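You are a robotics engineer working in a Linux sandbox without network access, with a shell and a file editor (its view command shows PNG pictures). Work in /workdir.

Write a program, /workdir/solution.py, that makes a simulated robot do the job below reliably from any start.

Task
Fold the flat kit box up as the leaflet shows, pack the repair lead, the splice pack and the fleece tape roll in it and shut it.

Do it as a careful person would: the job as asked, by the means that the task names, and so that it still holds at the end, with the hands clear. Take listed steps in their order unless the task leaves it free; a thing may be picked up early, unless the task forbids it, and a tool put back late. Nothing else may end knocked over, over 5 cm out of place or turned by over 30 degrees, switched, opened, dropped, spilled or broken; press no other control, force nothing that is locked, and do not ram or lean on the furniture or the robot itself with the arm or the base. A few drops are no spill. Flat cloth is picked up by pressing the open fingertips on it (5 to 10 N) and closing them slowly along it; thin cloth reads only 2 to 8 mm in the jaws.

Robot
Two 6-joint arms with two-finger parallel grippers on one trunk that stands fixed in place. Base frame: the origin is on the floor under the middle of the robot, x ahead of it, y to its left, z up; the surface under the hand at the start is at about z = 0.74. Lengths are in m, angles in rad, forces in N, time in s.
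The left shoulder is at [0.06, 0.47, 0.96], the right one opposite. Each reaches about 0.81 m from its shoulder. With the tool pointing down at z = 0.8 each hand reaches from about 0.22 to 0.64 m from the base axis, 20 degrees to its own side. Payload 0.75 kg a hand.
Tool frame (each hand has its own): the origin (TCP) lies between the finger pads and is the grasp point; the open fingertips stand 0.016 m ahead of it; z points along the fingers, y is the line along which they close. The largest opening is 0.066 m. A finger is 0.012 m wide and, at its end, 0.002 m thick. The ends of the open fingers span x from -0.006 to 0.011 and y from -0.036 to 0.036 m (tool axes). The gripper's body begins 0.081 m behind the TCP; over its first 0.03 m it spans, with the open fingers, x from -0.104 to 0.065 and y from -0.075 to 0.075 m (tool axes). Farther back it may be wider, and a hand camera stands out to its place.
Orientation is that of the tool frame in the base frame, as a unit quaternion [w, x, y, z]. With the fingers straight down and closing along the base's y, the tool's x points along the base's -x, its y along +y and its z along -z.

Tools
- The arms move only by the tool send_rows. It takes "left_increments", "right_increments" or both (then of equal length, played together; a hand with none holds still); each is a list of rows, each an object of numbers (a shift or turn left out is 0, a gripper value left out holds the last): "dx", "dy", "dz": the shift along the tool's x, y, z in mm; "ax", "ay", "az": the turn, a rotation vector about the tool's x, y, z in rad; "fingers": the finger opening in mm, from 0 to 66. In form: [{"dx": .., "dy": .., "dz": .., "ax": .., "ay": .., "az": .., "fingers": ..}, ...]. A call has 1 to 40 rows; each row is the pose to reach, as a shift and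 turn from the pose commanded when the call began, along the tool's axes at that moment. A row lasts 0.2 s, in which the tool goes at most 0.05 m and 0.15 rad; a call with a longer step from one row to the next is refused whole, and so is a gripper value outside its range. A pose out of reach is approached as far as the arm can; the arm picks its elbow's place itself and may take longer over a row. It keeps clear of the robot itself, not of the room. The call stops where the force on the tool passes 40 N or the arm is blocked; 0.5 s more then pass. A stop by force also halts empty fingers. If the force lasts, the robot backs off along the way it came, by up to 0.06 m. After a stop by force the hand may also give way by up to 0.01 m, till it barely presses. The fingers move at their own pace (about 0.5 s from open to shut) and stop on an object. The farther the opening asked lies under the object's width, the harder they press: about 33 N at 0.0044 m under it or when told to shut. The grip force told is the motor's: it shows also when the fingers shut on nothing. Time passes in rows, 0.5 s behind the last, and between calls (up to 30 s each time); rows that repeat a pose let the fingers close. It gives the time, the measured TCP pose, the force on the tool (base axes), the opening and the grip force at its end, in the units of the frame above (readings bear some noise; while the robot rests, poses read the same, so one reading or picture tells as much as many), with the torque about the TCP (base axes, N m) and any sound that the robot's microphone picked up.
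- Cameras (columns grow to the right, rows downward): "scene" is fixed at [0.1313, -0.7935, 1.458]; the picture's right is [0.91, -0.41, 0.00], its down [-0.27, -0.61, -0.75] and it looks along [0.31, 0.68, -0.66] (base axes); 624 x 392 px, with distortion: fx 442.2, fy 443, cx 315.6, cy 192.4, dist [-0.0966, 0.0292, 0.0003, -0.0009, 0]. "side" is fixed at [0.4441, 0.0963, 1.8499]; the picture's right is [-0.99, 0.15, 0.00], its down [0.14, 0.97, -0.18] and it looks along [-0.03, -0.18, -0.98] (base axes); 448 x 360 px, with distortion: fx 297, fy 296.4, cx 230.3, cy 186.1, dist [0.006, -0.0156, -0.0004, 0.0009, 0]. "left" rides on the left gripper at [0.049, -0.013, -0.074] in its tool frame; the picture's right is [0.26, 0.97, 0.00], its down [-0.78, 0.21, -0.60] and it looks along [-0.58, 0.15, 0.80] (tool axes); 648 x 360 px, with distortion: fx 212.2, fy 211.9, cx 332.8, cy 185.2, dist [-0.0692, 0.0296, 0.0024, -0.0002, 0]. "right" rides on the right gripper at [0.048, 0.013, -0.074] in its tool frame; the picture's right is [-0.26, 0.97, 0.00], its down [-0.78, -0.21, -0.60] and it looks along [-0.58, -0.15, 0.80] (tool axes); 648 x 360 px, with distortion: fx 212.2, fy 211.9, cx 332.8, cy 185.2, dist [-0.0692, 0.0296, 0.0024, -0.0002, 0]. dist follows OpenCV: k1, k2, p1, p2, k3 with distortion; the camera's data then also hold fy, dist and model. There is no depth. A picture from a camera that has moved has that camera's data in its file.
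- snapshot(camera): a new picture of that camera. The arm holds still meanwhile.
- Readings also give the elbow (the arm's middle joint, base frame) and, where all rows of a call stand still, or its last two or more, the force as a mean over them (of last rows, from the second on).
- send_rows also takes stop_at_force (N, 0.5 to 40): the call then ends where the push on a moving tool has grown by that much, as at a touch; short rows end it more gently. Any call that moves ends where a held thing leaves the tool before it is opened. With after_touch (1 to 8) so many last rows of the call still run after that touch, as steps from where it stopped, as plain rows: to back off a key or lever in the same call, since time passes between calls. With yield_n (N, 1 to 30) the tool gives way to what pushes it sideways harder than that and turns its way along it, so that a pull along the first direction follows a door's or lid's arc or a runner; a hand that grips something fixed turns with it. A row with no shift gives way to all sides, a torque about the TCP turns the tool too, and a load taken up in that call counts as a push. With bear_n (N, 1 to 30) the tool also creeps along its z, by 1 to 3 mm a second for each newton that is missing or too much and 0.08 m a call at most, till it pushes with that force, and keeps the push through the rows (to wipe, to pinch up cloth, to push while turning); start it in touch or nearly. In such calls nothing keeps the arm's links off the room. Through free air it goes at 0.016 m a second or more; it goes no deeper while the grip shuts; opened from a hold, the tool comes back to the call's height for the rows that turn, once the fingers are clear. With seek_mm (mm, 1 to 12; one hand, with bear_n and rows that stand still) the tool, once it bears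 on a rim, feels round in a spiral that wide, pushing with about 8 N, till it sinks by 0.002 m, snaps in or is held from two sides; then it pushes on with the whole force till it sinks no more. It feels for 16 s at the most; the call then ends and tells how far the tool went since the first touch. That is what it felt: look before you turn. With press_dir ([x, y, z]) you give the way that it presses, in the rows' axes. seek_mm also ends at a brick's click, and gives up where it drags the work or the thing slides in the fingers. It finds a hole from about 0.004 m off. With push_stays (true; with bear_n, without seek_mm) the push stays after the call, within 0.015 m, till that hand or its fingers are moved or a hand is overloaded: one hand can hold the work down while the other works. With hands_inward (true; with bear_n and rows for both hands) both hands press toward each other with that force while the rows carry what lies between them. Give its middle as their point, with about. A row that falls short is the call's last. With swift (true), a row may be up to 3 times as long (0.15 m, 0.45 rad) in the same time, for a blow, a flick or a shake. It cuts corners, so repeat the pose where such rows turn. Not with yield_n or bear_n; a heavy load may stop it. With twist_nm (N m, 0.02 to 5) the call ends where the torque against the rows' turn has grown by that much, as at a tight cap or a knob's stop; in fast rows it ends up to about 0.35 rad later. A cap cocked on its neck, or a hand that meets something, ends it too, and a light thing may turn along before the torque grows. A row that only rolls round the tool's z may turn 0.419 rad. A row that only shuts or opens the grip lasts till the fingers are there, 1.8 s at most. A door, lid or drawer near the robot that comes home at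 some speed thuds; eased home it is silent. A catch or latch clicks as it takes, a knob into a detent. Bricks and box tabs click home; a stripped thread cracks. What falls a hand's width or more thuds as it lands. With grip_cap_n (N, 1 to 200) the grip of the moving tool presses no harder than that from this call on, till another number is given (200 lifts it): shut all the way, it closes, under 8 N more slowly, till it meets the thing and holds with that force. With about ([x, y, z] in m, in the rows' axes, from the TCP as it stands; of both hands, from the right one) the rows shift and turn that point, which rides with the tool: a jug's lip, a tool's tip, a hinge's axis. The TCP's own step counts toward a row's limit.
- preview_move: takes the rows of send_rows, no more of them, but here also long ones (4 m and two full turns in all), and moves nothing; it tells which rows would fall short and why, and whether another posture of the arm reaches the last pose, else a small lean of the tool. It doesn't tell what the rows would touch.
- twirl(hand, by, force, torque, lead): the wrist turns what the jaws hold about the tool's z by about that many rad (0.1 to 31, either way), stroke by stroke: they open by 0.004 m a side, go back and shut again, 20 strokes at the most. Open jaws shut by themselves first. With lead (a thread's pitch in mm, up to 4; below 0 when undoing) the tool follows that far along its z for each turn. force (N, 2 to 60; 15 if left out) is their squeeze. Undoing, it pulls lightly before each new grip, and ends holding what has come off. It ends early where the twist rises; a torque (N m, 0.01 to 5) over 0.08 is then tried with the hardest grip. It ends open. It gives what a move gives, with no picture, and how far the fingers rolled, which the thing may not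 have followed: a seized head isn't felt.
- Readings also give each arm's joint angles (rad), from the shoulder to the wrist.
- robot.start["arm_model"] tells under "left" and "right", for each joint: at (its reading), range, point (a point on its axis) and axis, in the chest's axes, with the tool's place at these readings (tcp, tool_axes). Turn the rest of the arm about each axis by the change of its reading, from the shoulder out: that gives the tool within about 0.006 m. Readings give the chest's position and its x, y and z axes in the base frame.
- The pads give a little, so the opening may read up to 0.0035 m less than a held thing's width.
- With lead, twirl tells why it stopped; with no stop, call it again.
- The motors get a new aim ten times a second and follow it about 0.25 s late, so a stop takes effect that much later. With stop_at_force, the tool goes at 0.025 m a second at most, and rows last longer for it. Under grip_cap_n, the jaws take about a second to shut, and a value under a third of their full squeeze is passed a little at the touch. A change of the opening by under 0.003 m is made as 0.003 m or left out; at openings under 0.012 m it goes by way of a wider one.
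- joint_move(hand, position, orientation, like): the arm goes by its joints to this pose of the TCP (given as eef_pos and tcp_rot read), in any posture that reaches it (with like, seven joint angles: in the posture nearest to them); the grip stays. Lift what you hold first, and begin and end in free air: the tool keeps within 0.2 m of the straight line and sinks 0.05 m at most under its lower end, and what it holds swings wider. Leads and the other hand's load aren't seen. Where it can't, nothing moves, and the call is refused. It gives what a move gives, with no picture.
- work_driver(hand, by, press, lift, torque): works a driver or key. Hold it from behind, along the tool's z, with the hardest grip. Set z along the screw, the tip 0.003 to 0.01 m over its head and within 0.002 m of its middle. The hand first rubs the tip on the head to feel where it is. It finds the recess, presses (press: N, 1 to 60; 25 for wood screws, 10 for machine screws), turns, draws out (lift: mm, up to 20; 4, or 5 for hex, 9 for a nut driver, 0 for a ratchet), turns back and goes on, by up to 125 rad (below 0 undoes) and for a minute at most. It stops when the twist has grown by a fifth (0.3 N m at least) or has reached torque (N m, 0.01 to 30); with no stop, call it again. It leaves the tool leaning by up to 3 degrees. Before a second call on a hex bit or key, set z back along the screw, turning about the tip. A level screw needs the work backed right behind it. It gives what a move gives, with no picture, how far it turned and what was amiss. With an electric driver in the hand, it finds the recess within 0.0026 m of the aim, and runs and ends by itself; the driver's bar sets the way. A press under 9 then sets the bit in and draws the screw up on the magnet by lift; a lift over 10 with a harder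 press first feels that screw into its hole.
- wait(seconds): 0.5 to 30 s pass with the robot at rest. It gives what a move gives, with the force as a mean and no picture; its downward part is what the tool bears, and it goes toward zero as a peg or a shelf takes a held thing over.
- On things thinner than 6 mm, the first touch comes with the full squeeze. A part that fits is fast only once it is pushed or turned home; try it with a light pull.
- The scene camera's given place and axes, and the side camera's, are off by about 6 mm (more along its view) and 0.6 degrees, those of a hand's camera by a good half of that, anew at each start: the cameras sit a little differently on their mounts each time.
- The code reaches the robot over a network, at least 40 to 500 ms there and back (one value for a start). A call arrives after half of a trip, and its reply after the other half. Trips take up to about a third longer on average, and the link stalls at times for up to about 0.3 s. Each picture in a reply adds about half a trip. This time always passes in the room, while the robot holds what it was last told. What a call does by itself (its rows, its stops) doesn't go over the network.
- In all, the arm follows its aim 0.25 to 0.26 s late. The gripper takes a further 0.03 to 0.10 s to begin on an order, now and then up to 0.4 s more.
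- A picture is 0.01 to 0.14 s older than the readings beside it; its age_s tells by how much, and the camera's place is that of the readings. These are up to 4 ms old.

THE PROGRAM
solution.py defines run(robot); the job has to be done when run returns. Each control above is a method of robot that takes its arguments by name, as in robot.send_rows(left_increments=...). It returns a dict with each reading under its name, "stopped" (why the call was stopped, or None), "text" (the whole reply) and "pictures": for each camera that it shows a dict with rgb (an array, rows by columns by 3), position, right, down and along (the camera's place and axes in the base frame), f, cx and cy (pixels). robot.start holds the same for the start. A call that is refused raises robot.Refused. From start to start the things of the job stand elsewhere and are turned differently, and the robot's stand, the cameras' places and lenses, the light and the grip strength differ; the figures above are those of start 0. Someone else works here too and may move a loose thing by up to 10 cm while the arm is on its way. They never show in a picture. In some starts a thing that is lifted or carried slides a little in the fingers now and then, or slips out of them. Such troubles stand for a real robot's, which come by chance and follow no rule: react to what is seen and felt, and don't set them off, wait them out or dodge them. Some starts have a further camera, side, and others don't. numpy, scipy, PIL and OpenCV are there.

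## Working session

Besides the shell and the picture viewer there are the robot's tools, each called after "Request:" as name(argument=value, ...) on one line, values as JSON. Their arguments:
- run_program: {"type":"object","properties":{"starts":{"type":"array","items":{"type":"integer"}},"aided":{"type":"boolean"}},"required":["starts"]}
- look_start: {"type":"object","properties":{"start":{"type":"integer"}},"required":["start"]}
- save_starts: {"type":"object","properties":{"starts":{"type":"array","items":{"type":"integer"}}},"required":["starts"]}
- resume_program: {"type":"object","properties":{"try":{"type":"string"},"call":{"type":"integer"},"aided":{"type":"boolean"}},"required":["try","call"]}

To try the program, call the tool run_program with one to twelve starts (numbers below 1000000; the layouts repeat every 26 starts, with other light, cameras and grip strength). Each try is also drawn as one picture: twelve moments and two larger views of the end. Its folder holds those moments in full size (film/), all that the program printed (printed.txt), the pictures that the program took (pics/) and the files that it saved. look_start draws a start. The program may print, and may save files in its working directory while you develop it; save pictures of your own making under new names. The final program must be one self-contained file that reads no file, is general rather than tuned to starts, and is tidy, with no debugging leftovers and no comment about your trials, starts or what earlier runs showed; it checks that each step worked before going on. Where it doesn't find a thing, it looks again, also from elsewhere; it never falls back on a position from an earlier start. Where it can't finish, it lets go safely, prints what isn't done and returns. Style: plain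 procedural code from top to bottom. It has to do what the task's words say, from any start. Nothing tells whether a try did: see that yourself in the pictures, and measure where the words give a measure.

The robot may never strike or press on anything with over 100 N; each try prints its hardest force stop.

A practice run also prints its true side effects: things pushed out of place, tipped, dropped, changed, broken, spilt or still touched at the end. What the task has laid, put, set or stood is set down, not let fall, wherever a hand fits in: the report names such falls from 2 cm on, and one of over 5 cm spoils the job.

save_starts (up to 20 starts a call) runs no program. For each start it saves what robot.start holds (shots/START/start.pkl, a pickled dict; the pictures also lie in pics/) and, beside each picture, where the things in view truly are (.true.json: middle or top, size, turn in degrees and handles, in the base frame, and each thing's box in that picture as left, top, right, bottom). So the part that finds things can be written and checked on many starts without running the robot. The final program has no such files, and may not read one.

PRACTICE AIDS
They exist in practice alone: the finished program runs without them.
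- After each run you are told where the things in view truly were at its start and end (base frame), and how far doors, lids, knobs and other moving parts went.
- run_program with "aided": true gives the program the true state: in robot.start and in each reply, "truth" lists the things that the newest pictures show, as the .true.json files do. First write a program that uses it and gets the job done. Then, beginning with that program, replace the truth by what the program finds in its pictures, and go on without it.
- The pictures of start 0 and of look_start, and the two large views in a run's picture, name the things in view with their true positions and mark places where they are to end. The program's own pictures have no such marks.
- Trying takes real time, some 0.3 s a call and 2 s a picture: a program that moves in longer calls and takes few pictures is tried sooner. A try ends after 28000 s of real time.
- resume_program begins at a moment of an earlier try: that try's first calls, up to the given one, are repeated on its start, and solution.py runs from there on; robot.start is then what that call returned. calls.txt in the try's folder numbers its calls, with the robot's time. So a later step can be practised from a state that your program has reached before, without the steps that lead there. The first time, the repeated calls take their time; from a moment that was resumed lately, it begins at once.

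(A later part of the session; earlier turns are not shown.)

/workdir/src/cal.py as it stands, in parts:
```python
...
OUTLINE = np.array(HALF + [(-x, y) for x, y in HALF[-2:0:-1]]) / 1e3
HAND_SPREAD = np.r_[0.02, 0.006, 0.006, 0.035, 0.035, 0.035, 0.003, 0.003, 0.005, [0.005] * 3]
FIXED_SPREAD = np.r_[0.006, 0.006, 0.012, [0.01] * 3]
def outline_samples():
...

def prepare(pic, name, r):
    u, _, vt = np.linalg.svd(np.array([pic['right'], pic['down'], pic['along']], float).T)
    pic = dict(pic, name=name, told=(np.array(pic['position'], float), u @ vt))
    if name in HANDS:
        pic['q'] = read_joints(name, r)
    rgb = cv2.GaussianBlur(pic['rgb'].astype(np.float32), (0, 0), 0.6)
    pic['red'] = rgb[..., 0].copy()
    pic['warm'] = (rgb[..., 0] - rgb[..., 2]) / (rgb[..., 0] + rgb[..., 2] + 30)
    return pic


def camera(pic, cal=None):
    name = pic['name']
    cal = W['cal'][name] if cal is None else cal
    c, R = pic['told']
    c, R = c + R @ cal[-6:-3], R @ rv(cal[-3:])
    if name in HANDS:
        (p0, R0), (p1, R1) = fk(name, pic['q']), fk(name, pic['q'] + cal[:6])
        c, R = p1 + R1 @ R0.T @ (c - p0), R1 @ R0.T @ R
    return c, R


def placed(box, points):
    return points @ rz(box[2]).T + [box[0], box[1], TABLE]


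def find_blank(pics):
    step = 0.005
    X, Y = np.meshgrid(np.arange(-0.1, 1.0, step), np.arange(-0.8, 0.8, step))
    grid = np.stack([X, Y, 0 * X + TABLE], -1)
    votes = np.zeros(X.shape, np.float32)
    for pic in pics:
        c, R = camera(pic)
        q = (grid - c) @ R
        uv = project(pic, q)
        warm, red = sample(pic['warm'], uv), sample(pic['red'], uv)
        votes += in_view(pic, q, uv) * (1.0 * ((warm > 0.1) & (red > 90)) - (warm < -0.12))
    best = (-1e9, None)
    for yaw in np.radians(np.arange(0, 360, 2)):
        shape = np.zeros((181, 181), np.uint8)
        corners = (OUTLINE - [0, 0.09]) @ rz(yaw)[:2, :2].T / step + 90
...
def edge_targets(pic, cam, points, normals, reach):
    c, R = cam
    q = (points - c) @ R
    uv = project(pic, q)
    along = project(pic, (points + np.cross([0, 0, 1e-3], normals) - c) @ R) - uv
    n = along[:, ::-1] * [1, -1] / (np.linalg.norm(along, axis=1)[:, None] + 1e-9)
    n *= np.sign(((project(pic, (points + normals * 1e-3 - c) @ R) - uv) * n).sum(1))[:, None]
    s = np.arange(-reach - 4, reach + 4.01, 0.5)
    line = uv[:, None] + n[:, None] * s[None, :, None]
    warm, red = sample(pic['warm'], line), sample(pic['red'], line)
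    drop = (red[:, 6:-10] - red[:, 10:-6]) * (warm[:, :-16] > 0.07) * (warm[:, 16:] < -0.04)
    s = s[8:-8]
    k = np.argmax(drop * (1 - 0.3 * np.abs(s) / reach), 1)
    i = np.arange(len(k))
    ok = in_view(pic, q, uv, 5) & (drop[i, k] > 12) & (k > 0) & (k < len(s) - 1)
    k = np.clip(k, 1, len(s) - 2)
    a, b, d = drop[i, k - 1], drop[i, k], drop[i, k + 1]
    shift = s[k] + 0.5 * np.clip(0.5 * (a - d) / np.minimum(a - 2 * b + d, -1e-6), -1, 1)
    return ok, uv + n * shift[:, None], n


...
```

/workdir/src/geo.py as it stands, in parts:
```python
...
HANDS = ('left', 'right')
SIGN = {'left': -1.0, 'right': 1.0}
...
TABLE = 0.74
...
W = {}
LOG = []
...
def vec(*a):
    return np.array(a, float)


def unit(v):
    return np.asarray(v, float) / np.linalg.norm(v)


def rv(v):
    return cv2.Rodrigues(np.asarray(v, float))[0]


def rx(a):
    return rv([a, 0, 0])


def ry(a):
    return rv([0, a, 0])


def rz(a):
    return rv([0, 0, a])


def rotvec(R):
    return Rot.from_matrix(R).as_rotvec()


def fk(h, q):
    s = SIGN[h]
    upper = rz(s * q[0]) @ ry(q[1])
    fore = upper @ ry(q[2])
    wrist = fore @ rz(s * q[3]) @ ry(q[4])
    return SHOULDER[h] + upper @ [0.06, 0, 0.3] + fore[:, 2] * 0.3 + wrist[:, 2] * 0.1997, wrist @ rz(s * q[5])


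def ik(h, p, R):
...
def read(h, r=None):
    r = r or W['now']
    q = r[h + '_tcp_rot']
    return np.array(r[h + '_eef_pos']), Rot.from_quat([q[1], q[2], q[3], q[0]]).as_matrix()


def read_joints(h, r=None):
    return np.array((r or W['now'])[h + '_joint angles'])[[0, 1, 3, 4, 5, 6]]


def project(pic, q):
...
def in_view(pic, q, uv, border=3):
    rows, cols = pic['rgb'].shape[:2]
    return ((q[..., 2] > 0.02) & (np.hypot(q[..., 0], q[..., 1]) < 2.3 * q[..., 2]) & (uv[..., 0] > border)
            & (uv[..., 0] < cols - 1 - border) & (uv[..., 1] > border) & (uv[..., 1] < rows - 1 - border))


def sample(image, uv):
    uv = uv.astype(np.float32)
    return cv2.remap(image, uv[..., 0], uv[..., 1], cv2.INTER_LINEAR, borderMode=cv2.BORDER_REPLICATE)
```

View /workdir/v/a.jpg

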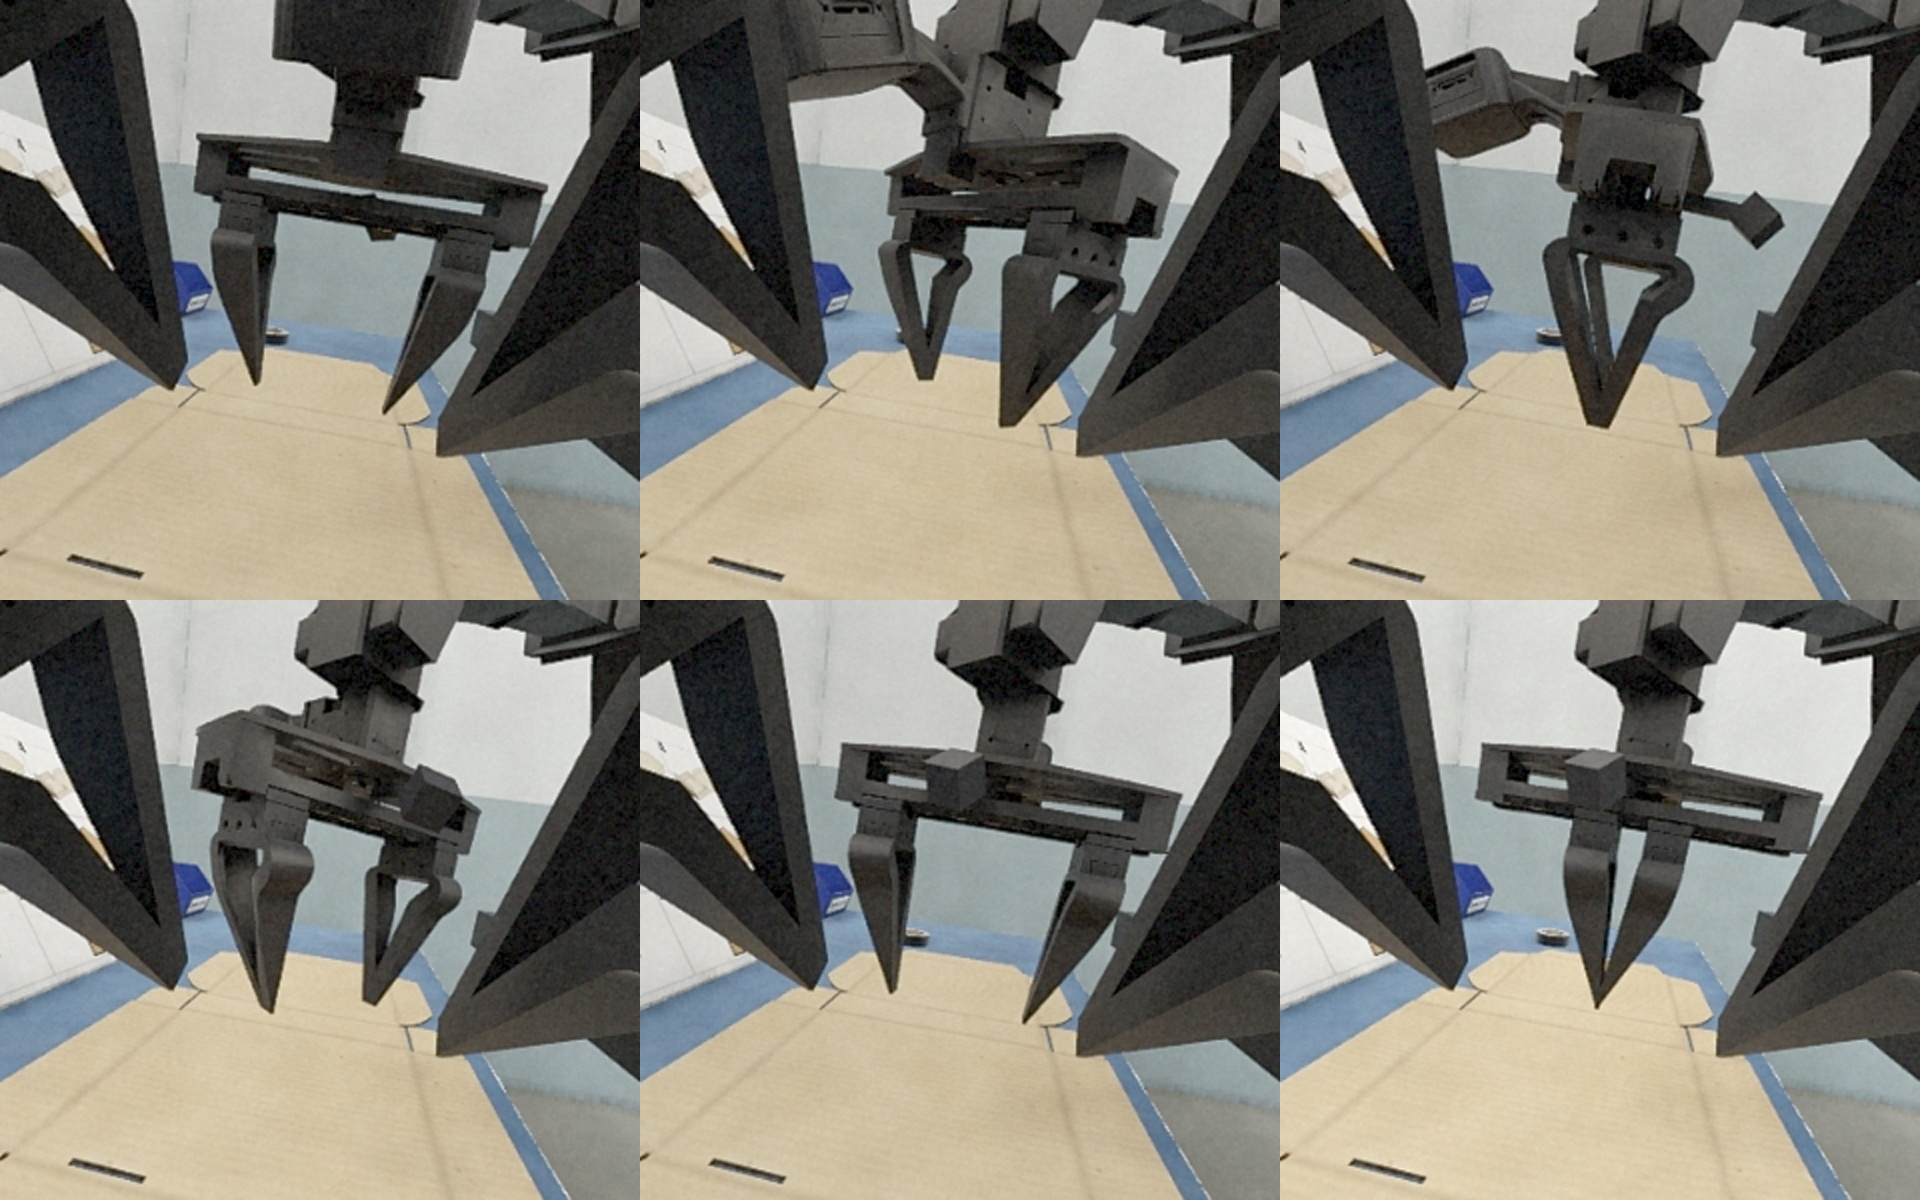

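```bash
cd /workdir; cat > an8.py <<'E'
exec(open('src/geo.py').read()); exec(open('src/cal.py').read())
pics=[]
for s in range(26):
    d=pickle.load(open(f'shots/{s}/start.pkl','rb'))
    for h in HANDS:
        p=prepare(d['pictures'][h],h,d); p['s']=s; p['w']=d[h+'_grip_width']
        p['val']=cv2.GaussianBlur(p['rgb'].max(2).astype(np.float32),(0,0),0.6)
        p0,R0=read(h,d); p['m']=(R0.T@(p['told'][0]-p0),R0.T@p['told'][1]); pics.append(p)
for h in HANDS:
    c=np.mean([p['m'][0] for p in pics if p['name']==h],0); R=Rot.from_matrix([p['m'][1] for p in pics if p['name']==h]).mean().as_matrix()
    print(h,c*1e3,np.std([p['m'][0] for p in pics if p['name']==h],0)*1e3,np.round(R.T,4).tolist(),Rot.from_matrix(R).as_rotvec().round(4).tolist())
    W[h]=(c,R)
G0=np.array([[-10,34,-4],[-3,33,16],[6,34,16],[14.5,40.6,-4]]*2,float).reshape(2,4,3)/1e3
def pts(G,h):
    P=[];T=[];I=[]
    for k,sg in enumerate((SIGN[h],-SIGN[h])):
        g=G[k]*[1,sg,1]
        for a,b,ts in ((g[0],g[1],np.linspace(.1,.88,8)),(g[1],g[2],np.linspace(.2,.8,5)),(g[2],g[3],np.linspace(.15,.9,8))):
            for t in ts: P.append(a+(b-a)*t); T.append(unit(b-a)*sg)
    return np.array(P),np.array(T)
def uvof(p,m,P):
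    c,R=W[p['name']]; return project(p,(P-c-R@m[:3])@(R@rv(m[3:])))
G=G0.copy(); M=np.zeros((len(pics),6)); sp=np.r_[.003,.003,.005,[.004]*3]
for reach in (20,16,12,8,5,4,3,3,3,3):
    n=24+M.size; A=np.diag(np.r_[[.003**-2]*24,np.tile(sp**-2.,len(pics))]); x=np.r_[(G-G0).ravel(),M.ravel()]; b=-A@x; rs=[]
    for k,p in enumerate(pics):
        P,T=pts(G,p['name']); uv=uvof(p,M[k],P); t=uvof(p,M[k],P+T*1e-3)-uv; nn=t[:,::-1]*[1,-1]/np.linalg.norm(t,axis=1)[:,None]*-1
        s=np.arange(-reach-2,reach+2.01,.5); v=sample(p['val'],uv[:,None]+nn[:,None]*s[None,:,None])
        g=(v[:,6:-2]-v[:,2:-6])*(v[:,:-8]<70); s=s[4:-4]; j=g.argmax(1); i=np.arange(len(j)); ok=(g[i,j]>20)&(j>0)&(j<len(s)-1); j=np.clip(j,1,len(s)-2)
        a_,b_,d_=g[i,j-1],g[i,j],g[i,j+1]; tg=uv+nn*(s[j]+0.5*np.clip(0.5*(a_-d_)/np.minimum(a_-2*b_+d_,-1e-6),-1,1))[:,None]
        f=lambda y:((uvof(p,y[24:],pts(y[:24].reshape(2,4,3),p['name'])[0])-tg)*nn).sum(1)[ok]
        y=np.r_[G.ravel(),M[k]]; r=f(y); J=np.stack([f(y+e*1e-6)-r for e in np.eye(30)],1)*1e6; w=1/(1+(r/max(.4,reach/4))**2)/max(.5,reach/6)**2
        own=np.r_[0:24,24+6*k:30+6*k]; A[np.ix_(own,own)]+=J.T@(J*w[:,None]); b[own]-=J.T@(w*r); rs.append((ok.sum(),np.median(abs(r)) if len(r) else 9))
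    for i0,i1 in ((3,15),(4,16),(5,17),(6,18),(8,20),(5,8)):
        e=np.zeros(n); e[i0]=1; e[i1]=-1; A+=np.outer(e,e)/.0002**2; b-=e*(G.ravel()[i0]-G.ravel()[i1])/.0002**2
    for i0,v in ((4,.033),(2,-.004),(11,-.004),(14,-.004),(23,-.004)):
        A[i0,i0]+=1e8; b[i0]-=(G.ravel()[i0]-v)*1e8
    d=np.linalg.solve(A,b); G=G+d[:24].reshape(2,4,3); M=M+d[24:].reshape(-1,6)
print(np.array(rs).T); print(np.round(G*1e3,1).tolist()); print(M.mean(0)*1e3,M.std(0)*1e3)
for p,m in zip(pics,M):
    if p['s'] in (0,5,6): print(p['s'],p['name'],m*1e3)
print(np.sort(M[:,2]*1e3))
E
python3 an8.py
```

```text
left [ 48.67 -12.9  -73.38] [0.7  0.55 0.16] [[0.2562, 0.9666, -0.0004], [-0.7759, 0.2054, -0.5964], [-0.5765, 0.1531, 0.8027]] [-0.5438, -0.4179, 1.2643]
right [ 48.68  12.97 -74.94] [0.75 0.77 0.18] [[-0.2562, 0.9666, -0.0002], [-0.7757, -0.2057, -0.5966], [-0.5767, -0.1527, 0.8026]] [-0.4483, -0.5822, 1.7595]
[[ 7.    6.    1.    0.   12.    7.    7.    8.    6.    0.    8.    5.    0.    6.    2.    8.    9.    8.    8.    8.   13.    0.    9.    6.   11.    0.    8.    0.    9.    7.    7.    8.
   1.    7.   10.    0.    0.    7.   13.    0.    7.    0.    7.    0.    0.    0.    7.    0.    8.   10.    8.    0.  ]
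 [ 0.36  0.15  1.22  9.    0.41  0.3   0.29  0.15  0.3   9.    0.2   0.06  9.    0.25  0.26  0.22  0.35  0.26  0.14  0.07  0.23  9.    0.56  0.13  0.26  9.    0.28  9.    0.08  0.38  0.16  0.21
   0.1   0.19  0.24  9.    9.    0.15  0.27  9.    0.2   9.    0.1   9.    9.    9.    0.16  9.    0.32  0.13  0.15  9.  ]]
[[[-1.8, 39.1, -4.0], [-2.6, 33.0, 15.8], [8.7, 32.9, 15.8], [6.5, 28.8, -4.0]], [[-9.7, 34.4, -4.0], [-2.6, 33.0, 15.8], [8.6, 36.1, 15.8], [21.2, 38.5, -4.0]]]
[ 0.11  0.28 -0.02 -0.04  0.05  0.04] [0.82 0.92 1.73 0.2  0.41 0.35]
0 left [ 1.08  0.56  1.26 -0.46  0.91  0.77]
0 right [ 0.4  -0.04 -0.38 -0.12 -0.25 -0.3 ]
5 left [-1.64 -0.12 -1.46  0.2  -0.69 -0.46]
5 right [ 1.58 -0.11 -1.39  0.03  0.24  0.03]
6 left [0. 0. 0. 0. 0. 0.]
6 right [-0.34  0.04  0.33  0.03  0.04  0.08]
[-7.32 -1.69 -1.46 -1.45 -1.39 -1.31 -1.29 -1.13 -1.01 -1.01 -0.81 -0.73 -0.54 -0.38 -0.34 -0.08 -0.02  0.    0.    0.    0.    0.    0.    0.    0.    0.    0.    0.    0.    0.    0.    0.    0.08
  0.11  0.17  0.22  0.24  0.32  0.33  0.51  0.52  0.53  0.56  0.59  0.66  0.72  0.97  1.22  1.26  1.54  1.64  8.58]
```

```bash
cd /workdir; sed -i 's/\[:,None\]\*-1$/[:,None]/; s/    W\[h\]=(c,R)/    W[h]=(vec(.0487,.013*SIGN[h],-.07415),R)/' an8.py; python3 an8.py | tail -19
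```

```text
left [ 48.67 -12.9  -73.38] [0.7  0.55 0.16] [[0.2562, 0.9666, -0.0004], [-0.7759, 0.2054, -0.5964], [-0.5765, 0.1531, 0.8027]] [-0.5438, -0.4179, 1.2643]
right [ 48.68  12.97 -74.94] [0.75 0.77 0.18] [[-0.2562, 0.9666, -0.0002], [-0.7757, -0.2057, -0.5966], [-0.5767, -0.1527, 0.8026]] [-0.4483, -0.5822, 1.7595]
[[42.   42.   42.   42.   42.   42.   42.   42.   42.   42.   42.   42.   42.   42.   42.   42.   42.   42.   42.   42.   37.   42.   38.   42.   42.   42.   42.   42.   42.   42.   42.   42.
  36.   42.   42.   42.   42.   42.   40.   42.   42.   42.   42.   42.   42.   42.   42.   42.   42.   42.   42.   42.  ]
 [ 0.1   0.05  0.09  0.07  0.06  0.09  0.05  0.09  0.09  0.08  0.08  0.05  0.06  0.06  0.08  0.06  0.09  0.08  0.09  0.08  0.08  0.06  0.08  0.05  0.06  0.07  0.07  0.07  0.05  0.07  0.04  0.06
   0.09  0.09  0.06  0.06  0.09  0.04  0.06  0.09  0.05  0.09  0.07  0.09  0.14  0.11  0.08  0.05  0.06  0.06  0.08  0.08]]
[[[-9.0, 35.0, -4.0], [-1.6, 33.0, 16.0], [8.7, 33.1, 16.1], [12.4, 42.8, -4.0]], [[-7.6, 34.1, -4.0], [-1.7, 32.9, 16.0], [8.5, 32.9, 16.0], [12.7, 41.0, -4.0]]]
[ 0.08  0.19  0.42 -0.01  0.12  0.53] [1.99 1.83 4.37 0.92 0.83 2.7 ]
0 left [ 4.15 -1.29 -4.72  2.06  1.97 -5.42]
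0 right [-1.06 -1.08 -5.1   0.27 -0.89  0.79]
5 left [-1.1  -0.08 -3.41  0.56  0.18  0.11]
5 right [ 0.74 -2.99 -3.96  1.16  0.38  3.21]
6 left [ 4.23  1.6   6.32 -0.86  1.1  -1.54]
6 right [ 1.97  1.99  6.3  -0.22  0.31  0.9 ]
[-7.95 -7.47 -7.3  -5.93 -5.8  -5.58 -5.1  -4.72 -4.58 -4.55 -4.49 -3.96 -3.41 -3.27 -3.05 -2.19 -1.9  -1.19 -1.1  -0.96 -0.85 -0.57 -0.29 -0.07  0.19  0.65  0.87  0.95  1.12  1.64  1.73  2.11  2.28
  2.28  3.05  3.18  3.27  3.6   3.84  3.89  4.22  4.45  5.59  5.9   5.99  6.26  6.28  6.3   6.32  6.5   6.94  8.58]
```

```bash
cd /workdir; cat > an9.py <<'E'
exec(open('src/geo.py').read()); exec(open('src/cal.py').read())
for st in (0,5,6):
    L=pickle.load(open(f'runs/004_start{st}/log.pkl','rb'))
    for h in HANDS:
        A=[];B=[];C=[];D=[]
        for e in L:
            if e[0]=='snap' and e[1]==h:
                p=prepare(e[2],h,e[3]); p0,R0=read(h,e[3]); p1,R1=fk(h,p['q']); A.append(R0.T@(p['told'][0]-p0)); B.append(R1.T@(p['told'][0]-p1)); C.append(p1-p0); D.append(rotvec(R0@R1.T))
        print(st,h,'vs eef',np.mean(A,0)*1e3,np.std(A,0)*1e3,'vs fk',np.mean(B,0)*1e3,np.std(B,0)*1e3,'fk-eef',np.mean(C,0)*1e3,np.std(C,0)*1e3,np.std(D,0)*1e3)
E
python3 an9.py
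```

```text
0 left vs eef [ 49.3  -12.94 -73.49] [0.69 0.82 0.44] vs fk [ 49.42 -13.19 -73.7 ] [0.87 0.76 0.35] fk-eef [ 0.26 -0.09 -0.22] [0.28 0.25 0.39] [1.11 0.89 0.98]
0 right vs eef [ 47.6   12.13 -74.56] [0.97 0.81 0.49] vs fk [ 47.7   12.42 -74.8 ] [1.03 0.78 0.38] fk-eef [ 0.28  0.15 -0.29] [0.28 0.27 0.47] [1.03 1.46 0.88]
5 left vs eef [ 48.05 -12.42 -73.36] [0.85 0.61 0.46] vs fk [ 48.3  -12.66 -73.45] [0.76 0.62 0.48] fk-eef [ 0.34 -0.16 -0.07] [0.24 0.27 0.24] [1.25 0.86 1.22]
5 right vs eef [ 49.19  13.15 -74.82] [0.73 0.69 0.25] vs fk [ 49.38  13.28 -75.08] [0.71 0.8  0.39] fk-eef [ 0.2   0.19 -0.24] [0.19 0.32 0.4 ] [0.97 1.33 1.38]
6 left vs eef [ 49.1  -12.26 -73.52] [0.64 0.76 0.49] vs fk [ 49.28 -12.46 -73.68] [0.62 0.85 0.61] fk-eef [ 0.24 -0.16 -0.18] [0.26 0.26 0.42] [1.04 0.72 1.3 ]
6 right vs eef [ 48.38  12.06 -74.88] [0.89 0.66 0.42] vs fk [ 48.61  12.36 -75.1 ] [0.97 0.76 0.41] fk-eef [ 0.33  0.2  -0.17] [0.32 0.32 0.39] [0.93 1.31 1.  ]
```

```bash
cd /workdir; python3 - <<'E'
s=open('src/cal.py').read()
a=s.index('def prepare'); b=s.index('def placed')
s=s[:a]+'''def prepare(pic, name, r):
    u, _, vt = np.linalg.svd(np.array([pic['right'], pic['down'], pic['along']], float).T)
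    pic = dict(pic, name=name, told=(np.array(pic['position'], float), u @ vt), nudge=np.zeros(6))
    if name in HANDS:
        pic['q'] = read_joints(name, r)
        pic['opening'] = r[name + '_grip_width']
    rgb = cv2.GaussianBlur(pic['rgb'].astype(np.float32), (0, 0), 0.6)
    pic['red'], pic['value'] = rgb[..., 0].copy(), rgb.max(2)
    pic['warm'] = (rgb[..., 0] - rgb[..., 2]) / (rgb[..., 0] + rgb[..., 2] + 30)
    return pic


def bent(h, q, cal):
    load = vec(0, np.sin(q[1] + 0.2) + 0.7 * np.sin(q[1] + q[2]) - 1.3, np.sin(q[1] + q[2]) - 0.9, 0, 0, 0)
    return q + cal[:6] + load * vec(0, cal[6], cal[7], 0, 0, 0)


def mount(h, cal):
    R = rv(MOUNT[h])
    return vec(0.0487, 0.013 * SIGN[h], -0.0742) + R @ cal[-6:-3], R @ rv(cal[-3:])


def camera(pic, cal=None, nudge=None):
    name = pic['name']
    cal = W['cal'][name] if cal is None else cal
    nudge = pic['nudge'] if nudge is None else nudge
    if name in HANDS:
        (p, R), (c, M) = fk(name, bent(name, pic['q'], cal)), mount(name, cal)
        c, R = p + R @ c, R @ M
    else:
        c, R = pic['told']
        c, R = c + R @ cal[:3], R @ rv(cal[3:])
    return c + nudge[:3], rv(nudge[3:]) @ R


def finger_edges(h, opening):
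    points, ahead = [], []
    for shape, side in zip(FINGER_SHAPES, (SIGN[h], -SIGN[h])):
        g = (shape + [0, opening / 2 - 0.033, 0]) * [1, side, 1]
        for a, b, count in zip(g, g[1:], (8, 5, 8)):
            for t in np.linspace(0.17, 0.85, count):
                points.append(a + (b - a) * t)
                ahead.append(unit(b - a) * side)
    return np.array(points), np.array(ahead)


def finger_targets(pic, cal, reach):
    points, ahead = finger_edges(pic['name'], pic['opening'])
    c, R = mount(pic['name'], cal)
    uv = project(pic, (points - c) @ R)
    along = project(pic, (points + ahead * 1e-3 - c) @ R) - uv
    n = along[:, ::-1] * [1, -1] / np.linalg.norm(along, axis=1)[:, None]
    s = np.arange(-reach - 2, reach + 2.01, 0.5)
    value = sample(pic['value'], uv[:, None] + n[:, None] * s[None, :, None])
    ok, shift = peak((value[:, 6:-2] - value[:, 2:-6]) * (value[:, :-8] < 70), s[4:-4], 20)
    return points[ok], (uv + n * shift[:, None])[ok], n[ok]


def peak(rise, s, least):
    k = np.argmax(rise * (1 - 0.3 * np.abs(s) / s[-1]), 1)
    i = np.arange(len(k))
    ok = (rise[i, k] > least) & (k > 0) & (k < len(s) - 1)
    k = np.clip(k, 1, len(s) - 2)
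    a, b, c = rise[i, k - 1], rise[i, k], rise[i, k + 1]
    return ok, s[k] + (s[1] - s[0]) * np.clip(0.5 * (a - c) / np.minimum(a - 2 * b + c, -1e-6), -1, 1)


'''+s[b:]
a=s.index("    s = s[8:-8]")
s=s[:a]+'''    ok, shift = peak(drop, s[8:-8], 12)
    return ok & in_view(pic, q, uv, 5), uv + n * shift[:, None], n


def linearise(miss, y):
    r = miss(y)
    return r, np.stack([miss(y + e * 1e-5) - r for e in np.eye(len(y))], 1) * 1e5


def calibrate(pics, reaches):
    names = list(W['cal'])
    spread = np.concatenate([[0.05, 0.05, 0.2]] + [HAND_SPREAD if n in HANDS else FIXED_SPREAD for n in names]
                            + [NUDGE_SPREAD * (1 if p['name'] in HANDS else 0.01) for p in pics])
    ends = 3 + np.cumsum([0] + [len(W['cal'][n]) for n in names])
    x = np.concatenate([W['box']] + [W['cal'][n] for n in names] + [p['nudge'] for p in pics])
    mean = np.r_[x[:3], np.zeros(len(x) - 3)]
    points, normals = outline_samples()
    for reach in reaches:
        A, b, misses = np.diag(spread ** -2.0), (mean - x) / spread ** 2, []
        for i, pic in enumerate(pics):
            k = names.index(pic['name'])
            own = np.r_[0:3, ends[k]:ends[k + 1], ends[-1] + 6 * i + np.arange(6)]
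            y = x[own]
            span = reach if pic['name'] in HANDS else max(3, reach / 3)
            ok, target, n = edge_targets(pic, camera(pic, y[3:-6], y[-6:]), placed(y, points), normals @ rz(y[2]).T, span)
            if pic['name'] in HANDS:
                tips, tip_target, tip_n = finger_targets(pic, y[3:-6], min(reach, 16))

            def miss(y):
                c, R = camera(pic, y[3:-6], y[-6:])
                r = ((project(pic, (placed(y, points[ok]) - c) @ R) - target[ok]) * n[ok]).sum(1)
                if pic['name'] in HANDS:
                    c, R = mount(pic['name'], y[3:-6])
                    r = np.r_[r, ((project(pic, (tips - c) @ R) - tip_target) * tip_n).sum(1)]
                return r
            if ok.sum() < 20:
                continue
            r, J = linearise(miss, y)
            w = 1 / (1 + (r / max(0.6, span / 5)) ** 2) / max(1.5, span / 2) ** 2
            A[np.ix_(own, own)] += J.T @ (J * w[:, None])
            b[own] -= J.T @ (w * r)
            misses.append((pic['name'], int(ok.sum()), round(float(np.median(np.abs(r))), 2)))
        x = x + np.linalg.solve(A, b)
    W['box'] = x[:3]
    W['cal'] = {n: x[ends[k]:ends[k + 1]] for k, n in enumerate(names)}
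    for pic, nudge in zip(pics, x[ends[-1]:].reshape(-1, 6)):
        pic['nudge'] = nudge
    return misses
'''
s=s.replace("HAND_SPREAD = np.r_[0.02, 0.006, 0.006, 0.035, 0.035, 0.035, 0.003, 0.003, 0.005, [0.005] * 3]","""HAND_SPREAD = np.r_[0.02, 0.01, 0.01, 0.035, 0.035, 0.035, 0.005, 0.005, 0.003, 0.003, 0.005, [0.004] * 3]
NUDGE_SPREAD = np.r_[[0.0006] * 3, [0.002] * 3]
MOUNT = {'left': (-0.5438, -0.4179, 1.2643), 'right': (-0.4483, -0.5822, 1.7595)}
FINGER_SHAPES = np.array([[[-9.0, 35.0, -4.0], [-1.6, 33.0, 16.0], [8.7, 33.1, 16.1], [12.4, 42.8, -4.0]],
                          [[-7.6, 34.1, -4.0], [-1.7, 32.9, 16.0], [8.5, 32.9, 16.0], [12.7, 41.0, -4.0]]]) / 1e3""")
open('src/cal.py','w').write(s)
E
cat > an10.py <<'E'
exec(open('src/geo.py').read()); exec(open('src/cal.py').read())
import sys
for st in (0,5,6):
    L=pickle.load(open(f'runs/004_start{st}/log.pkl','rb')); d=L[0][1]
    pics=[prepare(p,n,d) for n,p in d['pictures'].items()]
    W['cal']={p['name']:np.zeros(14 if p['name'] in HANDS else 6) for p in pics}
    W['box']=find_blank(pics); calibrate(pics,(30,25,20,12,8,5,4,3,3))
    more=[prepare(e[2],e[1],e[3]) for e in L if e[0]=='snap' and e[1] in HANDS]
    for n in (4,16):
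        t=time.time(); m=calibrate(pics+more[:n]+more[16:16+n],(20,12,8,5,4,3,3,3)); print(st,n,W['box']*1e3,d['truth'][0]['centre'],np.median([a[2] for a in m]),round(time.time()-t,1))
        for h in HANDS: c=W['cal'][h]; print('  ',h,np.degrees(c[:8]),c[8:11]*1e3,np.degrees(c[11:]))
        tips=np.array([(lambda p,R:p+R[:,2]*.016)(*fk(p['name'],bent(p['name'],p['q'],W['cal'][p['name']]))) for p in more])
        tips=(tips-[*W['box'][:2],0])@rz(W['box'][2])
        if n==4: t0=tips
    print(' tip diff mean',(tips-t0)[:16].mean(0)*1e3,(tips-t0)[16:].mean(0)*1e3,'max',abs(tips-t0).max(0)*1e3,'nudge',np.std([p['nudge'] for p in more],0)*1e3)
E
python3 an10.py
```

```text
0 4 [ 432.51  -50.62 3161.93] [0.423, -0.054, 0.741] 0.08499999999999999 0.5
   left [ 0.74  0.13 -0.39 -2.84 -2.02  0.55 -0.04 -0.07] [ 4.68 -0.92 -4.64] [ 0.36 -0.16 -0.35]
   right [ 0.61 -0.19  0.03 -0.81 -3.28  1.19 -0.29 -0.12] [-1.27 -1.09 -5.08] [0.01 0.07 0.11]
0 16 [ 434.43  -49.83 3163.45] [0.423, -0.054, 0.741] 0.11 1.7
   left [ 0.54  0.2  -0.59 -2.87 -1.87  0.47 -0.13 -0.06] [ 4.67 -1.03 -4.59] [ 0.31 -0.15 -0.39]
   right [ 0.54  0.01 -0.28 -0.87 -3.31  1.1  -0.23 -0.2 ] [-1.15 -1.02 -5.07] [0.05 0.01 0.09]
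 tip diff mean [ 0.32  0.22 -0.03] [-0.06 -0.1   0.36] max [0.69 1.1  0.65] nudge [0.41 0.52 0.37 1.89 1.24 1.52]
5 4 [ 381.03   47.54 3188.72] [0.379, 0.047, 0.741] 0.07500000000000001 0.6
   left [ 0.72 -0.07  0.1  -1.21 -1.83  1.56  0.29 -0.  ] [-1.48 -0.02 -3.25] [0.11 0.2  0.05]
   right [-0.37  0.14 -0.25 -0.08  0.8  -2.6   0.01 -0.02] [ 0.81 -3.22 -4.01] [-0.09  0.01  0.17]
5 16 [ 382.06   46.75 3186.91] [0.379, 0.047, 0.741] 0.10500000000000001 1.7
   left [ 0.75 -0.16  0.2  -1.36 -2.02  1.53  0.21 -0.43] [-1.42 -0.   -3.21] [0.12 0.17 0.03]
   right [-0.55  0.17 -0.29 -0.05  0.81 -2.77 -0.   -0.15] [ 0.92 -3.19 -4.  ] [-0.06 -0.05  0.19]
 tip diff mean [-0.4   0.13 -0.06] [ 1.01 -0.95  0.17] max [1.54 1.63 0.91] nudge [0.43 0.3  0.37 1.73 1.27 1.46]
6 4 [ 422.21   -8.94 3090.17] [0.422, -0.007, 0.741] 0.08499999999999999 0.5
   left [ 1.05 -0.11  0.17 -1.33 -1.62 -1.96  0.09  0.05] [3.75 1.32 6.57] [-0.18  0.31 -0.04]
   right [-0.81 -0.26  0.05  0.7   1.43 -3.01 -0.25 -0.09] [2.07 1.71 6.54] [-0.14 -0.01  0.06]
6 16 [ 422.78   -9.04 3088.65] [0.422, -0.007, 0.741] 0.1 1.6
   left [ 0.94 -0.26  0.34 -1.32 -1.74 -2.28  0.17 -0.19] [3.66 1.28 6.58] [-0.19  0.36 -0.05]
   right [-0.83 -0.24  0.02  0.61  1.46 -2.9  -0.17 -0.42] [2.09 1.67 6.52] [-0.17 -0.02  0.08]
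 tip diff mean [ 0.13  0.24 -0.07] [ 0.43 -0.91  0.42] max [1.   1.24 0.65] nudge [0.49 0.34 0.33 1.54 1.45 1.13]
```

```bash
cd /workdir; cat >> src/geo.py <<'E'


def jacobian(h, q):
    p, R = fk(h, q)
    moved = [fk(h, q + e * 1e-5) for e in np.eye(6)]
    return np.array([np.r_[p1 - p, rotvec(R1 @ R.T)] for p1, R1 in moved]).T * 1e5
E
cat > an11.py <<'E'
exec(open('src/geo.py').read())
for run in ('004_start0','004_start5','004_start6','005_start0'):
    L=pickle.load(open(f'runs/{run}/log.pkl','rb'))
    for h in HANDS:
        E=[];T=[];Q=[];Dr=[];prev=None
        for e in L:
            if e[0]=='move' and not e[2]['stopped'] and (len(e)<5 or e[4]<105):
                r=e[2]; q=ik(h,*read(h,r)); qc=ik(h,*e[1][h])
                if prev is not None and np.abs(qc-prev).max()>1e-3:
                    E.append(q-qc); T.append(jacobian(h,q).T@np.r_[r[h+'_wrist_force'],r[h+'_moment']]); Q.append(q); Dr.append(qc-prev)
                prev=qc
        E,T,Q,Dr=map(np.array,(E,T,Q,Dr))
        if len(E)<12: continue
        print(run,h,len(E))
        for j in range(6):
            k=np.polyfit(E[:,j],T[:,j],1); up=Dr[:,j]>0.08; dn=Dr[:,j]<-0.08
            f=lambda m:'%6.1f+-%4.1f tau %5.2f+-%.2f'%(E[m,j].mean()*1e3,E[m,j].std()*1e3,T[m,j].mean(),T[m,j].std()) if m.sum() else ''
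            if run!='004_start5': print('  J',j+1,'k %.0f c %.2f res %.2f'%(k[0],k[1],(T[:,j]-np.polyval(k,E[:,j])).std()),'up',f(up),'dn',f(dn))
E
python3 an11.py
```

```text
004_start0 left 17
  J 1 k -18 c -0.04 res 0.81 up   -2.4+- 2.1 tau -0.10+-0.91 dn    5.4+- 2.1 tau -0.07+-0.81
  J 2 k -17 c 1.25 res 1.08 up  -14.4+- 1.2 tau  1.64+-0.94 dn   22.0+- 7.6 tau  0.35+-0.56
  J 3 k 336 c 0.27 res 1.84 up  -10.6+- 6.0 tau -4.09+-0.48 dn   12.3+- 4.1 tau  4.97+-1.00
  J 4 k 2 c -0.04 res 0.41 up   -2.4+- 3.4 tau -0.32+-0.40 dn    4.5+- 9.2 tau  0.10+-0.27
  J 5 k -46 c 0.75 res 2.89 up   -5.1+- 4.8 tau  2.05+-2.54 dn    4.6+- 5.8 tau -0.01+-2.78
  J 6 k -1 c 0.00 res 0.04 up   -1.9+- 7.6 tau  0.00+-0.04 dn    3.8+- 3.7 tau -0.01+-0.04
004_start0 right 17
  J 1 k 66 c 0.34 res 0.76 up   -5.1+- 1.5 tau -0.23+-0.50 dn    1.5+- 4.7 tau  0.74+-0.92
  J 2 k -1 c 0.39 res 1.17 up  -12.4+- 2.9 tau  0.83+-1.09 dn   22.6+- 5.7 tau  0.41+-0.42
  J 3 k 379 c 0.54 res 1.61 up   -6.8+- 4.2 tau -2.97+-1.27 dn    8.8+- 4.4 tau  4.54+-0.42
  J 4 k 15 c -0.14 res 0.25 up   -3.9+- 6.3 tau -0.27+-0.32 dn    8.3+- 8.2 tau  0.04+-0.18
  J 5 k 16 c 0.58 res 2.65 up   -4.2+- 3.9 tau  0.91+-2.87 dn   10.0+- 5.4 tau  0.42+-2.12
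  J 6 k 1 c 0.01 res 0.05 up  -10.5+- 6.7 tau -0.01+-0.06 dn    2.0+- 3.4 tau  0.02+-0.05
004_start5 left 17
004_start5 right 17
004_start6 left 17
  J 1 k 8 c 0.18 res 0.78 up   -4.4+- 2.6 tau  0.08+-0.89 dn    2.8+- 2.3 tau  0.13+-0.73
  J 2 k -1 c 1.04 res 0.76 up  -10.8+- 4.4 tau  1.13+-0.71 dn   25.4+-10.3 tau  0.61+-0.49
  J 3 k 224 c 0.70 res 2.60 up   -9.6+- 9.6 tau -3.44+-0.45 dn    8.8+- 6.9 tau  4.05+-0.94
  J 4 k 10 c 0.08 res 0.32 up   -6.1+- 6.5 tau -0.19+-0.32 dn   -5.1+- 4.5 tau  0.11+-0.20
  J 5 k -60 c 0.53 res 2.49 up   -5.3+- 4.7 tau  1.71+-2.28 dn    3.4+- 6.0 tau -0.10+-2.36
  J 6 k -1 c -0.00 res 0.03 up   -0.9+- 4.0 tau  0.01+-0.03 dn    4.2+- 8.2 tau -0.02+-0.04
004_start6 right 17
  J 1 k 30 c 0.34 res 0.91 up   -2.8+- 2.0 tau -0.09+-0.58 dn    3.3+- 4.6 tau  0.92+-0.84
  J 2 k -23 c 0.41 res 1.25 up  -11.1+- 4.7 tau  0.99+-1.29 dn   19.2+- 6.5 tau  0.07+-0.47
  J 3 k 273 c 0.77 res 2.66 up   -8.6+- 7.7 tau -3.40+-1.45 dn    9.8+- 8.2 tau  5.10+-0.38
  J 4 k 22 c -0.10 res 0.25 up   -7.3+- 6.2 tau -0.30+-0.37 dn    5.9+- 6.1 tau  0.06+-0.15
  J 5 k -17 c 0.67 res 2.89 up   -4.0+- 5.3 tau  1.04+-3.15 dn    8.9+- 3.2 tau  0.28+-2.37
  J 6 k -1 c -0.00 res 0.06 up   -6.9+- 5.2 tau  0.00+-0.07 dn    6.1+- 4.7 tau  0.00+-0.05
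005_start0 right 84
  J 1 k 102 c 0.09 res 0.30 up   -5.2+- 0.1 tau -0.35+-0.19 dn    3.2+- 0.1 tau  1.29+-0.55
  J 2 k 76 c -0.77 res 2.15 up   -9.3+- 1.3 tau  1.51+-0.66 dn    8.3+-19.4 tau -0.19+-1.22
  J 3 k 465 c 2.72 res 1.26 up   -6.3+- 6.2 tau -1.71+-2.52 dn    4.2+- 3.2 tau  4.64+-0.63
  J 4 k 10 c 0.01 res 0.14 up   -1.8+- 0.7 tau -0.22+-0.19 dn    7.7+- 0.1 tau -0.11+-0.23
  J 5 k -91 c 0.78 res 2.25 up   -1.5+- 4.1 tau  2.98+-0.37 dn    3.6+- 4.5 tau -1.11+-1.64
  J 6 k 6 c 0.02 res 0.03 up   -6.1+- 3.0 tau -0.00+-0.04 dn    5.2+- 3.3 tau  0.01+-0.03
```

```bash
cd /workdir; cat > src/mot.py <<'E'
TIP = vec(0.0035, 0, 0.016)
LAG = np.array([[4, 28, 10, 4, 6, 4], [-4, -12, -10, -4, -4, -4]]) / 1e3
UP = vec(0, 0, 1)


def aim(z, x):
    z = unit(z)
    y = unit(np.cross(z, x))
    return np.c_[np.cross(y, z), y, z]


def send(paths, **options):
    count = max(len(p) for p in paths.values())
    for first in range(0, count, 40):
        args, ends = {}, {}
        for h, path in paths.items():
            p0, R0 = W['cmd'][h]
            rows = []
            for j in range(first, min(count, first + 40)):
                p, R, fingers = path[min(j, len(path) - 1)]
                row = np.r_[R0.T @ (p - p0) * 1e3, rotvec(R0.T @ R), fingers]
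                rows.append(dict(zip(('dx', 'dy', 'dz', 'ax', 'ay', 'az', 'fingers'), map(float, row))))
            args[h + '_increments'], ends[h] = rows, (p, R)
        r = W['now'] = W['robot'].send_rows(**args, **options)
        W['cmd'].update(ends)
        note_move(r, options)
        if r['stopped']:
            for h in paths:
                W['cmd'][h] = read(h)
                W['aim'][h] = (*tip(h), W['aim'][h][2])
            return False
    return True


def tip(h):
    p, R = fk(h, bent(h, read_joints(h), W['cal'][h]))
    return p + R @ TIP, R


def motor_joints(h, p, R):
    q = ik(h, p - R @ TIP, R)
    return 2 * q - bent(h, q - W['cal'][h][:6], W['cal'][h]) - W['cal'][h][:6]


def between(a, b, step, turn):
    w = rotvec(b[1] @ a[1].T)
    n = int(max(np.linalg.norm(b[0] - a[0]) / step, np.linalg.norm(w) / turn)) + 1
    return [(a[0] + (b[0] - a[0]) * t, rv(w * t) @ a[1], a[2] + (b[2] - a[2]) * t) for t in np.arange(1, n + 1) / n]


def follow(routes, step=0.025, turn=0.1, **options):
    """Moves the fingertips through poses (place, axes, opening in mm), leading each joint by its friction."""
    paths, before = {}, {h: read_joints(h) for h in routes}
    for h, route in routes.items():
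        path, last, sent = [], W['aim'][h], (*W['cmd'][h], W['aim'][h][2])
        q0 = motor_joints(h, *last[:2])
        for goal in route:
            goal = (goal[0], last[1] if goal[1] is None else goal[1], last[2] if goal[2] is None else goal[2])
            for p, R, fingers in between(last, goal, step, turn):
                q = motor_joints(h, p, R)
                way = W['way'][h] = np.clip(W['way'][h] + (q - q0) / 0.002, -1, 1)
                lag = W['lag'][h]
                pose = (*fk(h, q - (lag[0] * (1 - way) + lag[1] * (1 + way)) / 2), fingers)
                path += between(sent, pose, 0.048, 0.145)
                q0, sent = q, pose
            last = goal
        paths[h], W['aim'][h] = path, last
    done = send(paths, **options)
    W['moved'] = {h: read_joints(h) - before[h] for h in routes}
    return done


def learn_lag(h):
    seen = read_joints(h) - ik(h, *W['cmd'][h])
    lag, way = W['lag'][h], W['way'][h]
    for j in range(6):
        side = int(way[j] > 0)
        sliding = abs(way[j]) > 0.99 and W['moved'][h][j] * way[j] > 0.002
        if sliding or (seen[j] - lag[side, j]) * way[j] < 0:
            lag[side, j] += 0.8 * (np.clip(seen[j], LAG[side, j] - 0.02, LAG[side, j] + 0.02) - lag[side, j])


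def miss_by(h):
    return tip(h)[0] - W['aim'][h][0]


def settle(hands, within=0.0015, tries=4):
    """Corrects the hands in free air until they stand where they were sent."""
    for attempt in range(tries + 1):
        for h in hands:
            learn_lag(h)
        hands = [h for h in hands if np.linalg.norm(miss_by(h)) > within]
        if not hands or attempt == tries:
            return
        for h in hands:
            short = motor_joints(h, *W['aim'][h][:2]) - read_joints(h)
            W['way'][h] = np.where(np.abs(short) > 0.0015, np.sign(short), W['way'][h])
        follow({h: [W['aim'][h]] for h in hands})


def move(h, p, R=None, fingers=None, within=None, **options):
    done = follow({h: [(p, R, fingers)]}, **options)
    if within and done:
        settle([h], within)
    return done


def snap(name):
    r = W['robot'].snapshot(camera=name)
    note_snap(name, r)
    return prepare(r['pictures'][name], name, W['now'])


def begin(robot):
    W['robot'], W['now'] = robot, robot.start
    W['cal'] = {n: np.zeros(14 if n in HANDS else 6) for n in robot.start['pictures']}
    W['cmd'] = {h: read(h) for h in HANDS}
    W['aim'] = {h: (*tip(h), W['now'][h + '_grip_width'] * 1e3) for h in HANDS}
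    W['way'] = {h: np.zeros(6) for h in HANDS}
    W['lag'] = {h: LAG.copy() for h in HANDS}


def take_sides():
    lid_way = rz(W['box'][2])[:, 1]
    W['far'] = 1.0 if rz(W['box'][2])[0, 0] > 0 else -1.0
    return ('left', 'right') if lid_way[1] < 0 else ('right', 'left')


def way(a, b, z):
    return rz(W['box'][2]) @ vec(a * W['far'], b, z)


def at(a, b, z):
    """A place in mm from the middle of the box floor: a away from the robot, b toward the lid, z over the bench."""
    return way(a, b, z) / 1e3 + [W['box'][0], W['box'][1], TABLE]


def local(p):
    return rz(W['box'][2]).T @ (p - [W['box'][0], W['box'][1], TABLE]) * 1e3 * [W['far'], 1, 1]


def tool(lean_a, lean_b, side):
    """Tool axes whose fingers point down, leaning by degrees toward +a and +b, the camera at bearing side (0: +a, 90: +b)."""
    t = np.radians([lean_a, lean_b, side])
    return aim(way(np.tan(t[0]), np.tan(t[1]), -1), way(np.cos(t[2]), np.sin(t[2]), 0))
E
cat > src/dev.py <<'E'
SHORT={'inner wall':'in','wall top':'top','front wall':'fw','back wall':'bw','lid':'lid','lid flap':'flap'}
def slim(r):
    return {k: v for k, v in r.items() if k not in ('pictures', 'arm_model')}
def note_move(r, options):
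    W['calls']=W.get('calls',0)+1
    LOG.append(('move', dict(W['cmd']), slim(r), options, W['calls']))
    extra = [l for l in r['text'].split('\n') if not l.startswith(('left_', 'right_', 'clock', 'chest', 'left joints', 'right joints','stops so far'))]
    if extra or r['stopped']: print('  call', W['calls'], extra)
def note_snap(name, r):
    W['calls']=W.get('calls',0)+1
    if 'truth' in r: W.setdefault('truth',{}).update({t['name'].replace('flat kit box ', ''): dict(t,call=W['calls']) for t in r['truth']})
    LOG.append(('snap', name, r['pictures'][name], slim(W['now']), r.get('truth'), W['calls'], W.get('tag'), state()))
def state():
    return pickle.loads(pickle.dumps({k:v for k,v in W.items() if k not in ('robot','now','pics')}))
def angles(fresh=0):
    T=W.get('truth',{}); out=[]
    for n,t in T.items():
        if 'now' in t and t['call']>=fresh and abs(t['now'])>1.5:
            w=n.split(); k=SHORT.get(n) or ('N' if (w[0]=='right')==(W['far']<0) else 'F')+''.join(x[0] for x in w[1:])
            out.append('%s=%.0f'%(k,t['now']))
    b=T.get('flat kit box')
    return ' '.join(sorted(out))+(' | box %s %s t%s'%(b['centre'],b['yaw'],b['tilt']) if b else '')
def show(tag,*hands,cams=('side',)):
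    W['tag']=tag; c=W['calls']+1
    for n in cams: snap(n)
    print(tag,'#%d'%W['calls'],*['%s%s%s w%.0f'%(h[0],local(tip(h)[0]).round(0),(way(1,0,0)@np.array(W['now'][h+'_wrist_force']),way(0,1,0)@np.array(W['now'][h+'_wrist_force']),W['now'][h+'_wrist_force'][2])*np.ones(3)//1,W['now'][h+'_grip_width']*1e3) for h in hands],angles(c))
def save():
    pickle.dump(LOG, open('log.pkl', 'wb'))
def run(robot):
    try:
        begin(robot); W['calls']=0; LOG.append(('start',robot.start)); main()
    finally: save()
def start_up():
    robot=W['robot']
    pics=[prepare(p,n,robot.start) for n,p in robot.start['pictures'].items()]
    W['box']=find_blank(pics); calibrate(pics,(30,25,20,12,8,5,4,3,3))
    W['aim']={h:(*tip(h),66) for h in HANDS}
    for x,y,z,yaw,lx,ly in [(0.36,0.2,0.92,1.5,0,0),(0.46,0.16,0.88,2.2,0.2,0.3),(0.36,0.16,0.86,0.6,-0.3,0.1),(0.40,0.2,0.90,1.5,0.5,0.3),(0.40,0.16,0.85,1.5,-0.5,0.0)]:
        follow({h:[(vec(x,-SIGN[h]*y,z),rz(SIGN[h]*yaw)@ry(-ly)@rx(SIGN[h]*lx)@np.diag([-1.,1,-1]),66)] for h in HANDS},0.04,0.13)
        for h in HANDS: learn_lag(h)
        pics+=[snap(h) for h in HANDS]
    calibrate(pics,(20,12,8,5,4,3,3,3)); W['aim']={h:(*tip(h),66) for h in HANDS}
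    print('box',W['box']*1e3)
    return take_sides()
E
cat > src/e3.py <<'E'
def main():
    F,L=start_up()
    follow({L:[(at(20,60,40),tool(15,-25,90),0)],F:[(at(-158,-40,40),tool(25,20,-90),0)]}); settle(HANDS); show('above',F,L,cams=())
    move(L,at(20,60,-6),step=0.01); move(F,at(-158,-40,5),within=0.001,step=0.01); move(F,at(-158,-40,-1),step=0.005); show('down',F,L,cams=())
    move(F,at(-148,-40,-1),step=0.003); show('touch',F,L)
    def arc(deg,r): return at(-101.5-r*np.cos(np.radians(deg)),-40,1.5+r*np.sin(np.radians(deg)))
    follow({F:[(arc(8,46),None,None),(arc(16,44),None,None)]},step=0.002); show('lift',F,L)
    follow({F:[(arc(25,38),None,None),(arc(40,34),None,None)]},step=0.003); show('lift2',F,L,cams=('side','scene','left'))
    for deg in (60,90,110,135,160):
        follow({F:[(arc(d,34),None,None) for d in range(40,deg+1,5)]},step=0.005); show('bend%d'%deg,F,L)
        follow({F:[(arc(d,34),None,None) for d in range(deg,29,-5)]},step=0.005); show('back',F,L)
    robot=W['robot']; robot.wait(seconds=20); show('waited',F,L,cams=('side','scene','left'))
E
cat > b.sh <<'E'
#!/bin/bash
cd /workdir; cat src/geo.py src/cal.py src/mot.py src/dev.py "$@" > solution.py; python3 -m py_compile solution.py
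E
chmod +x b.sh; ./b.sh src/e3.py
```

```text
(no output)
```

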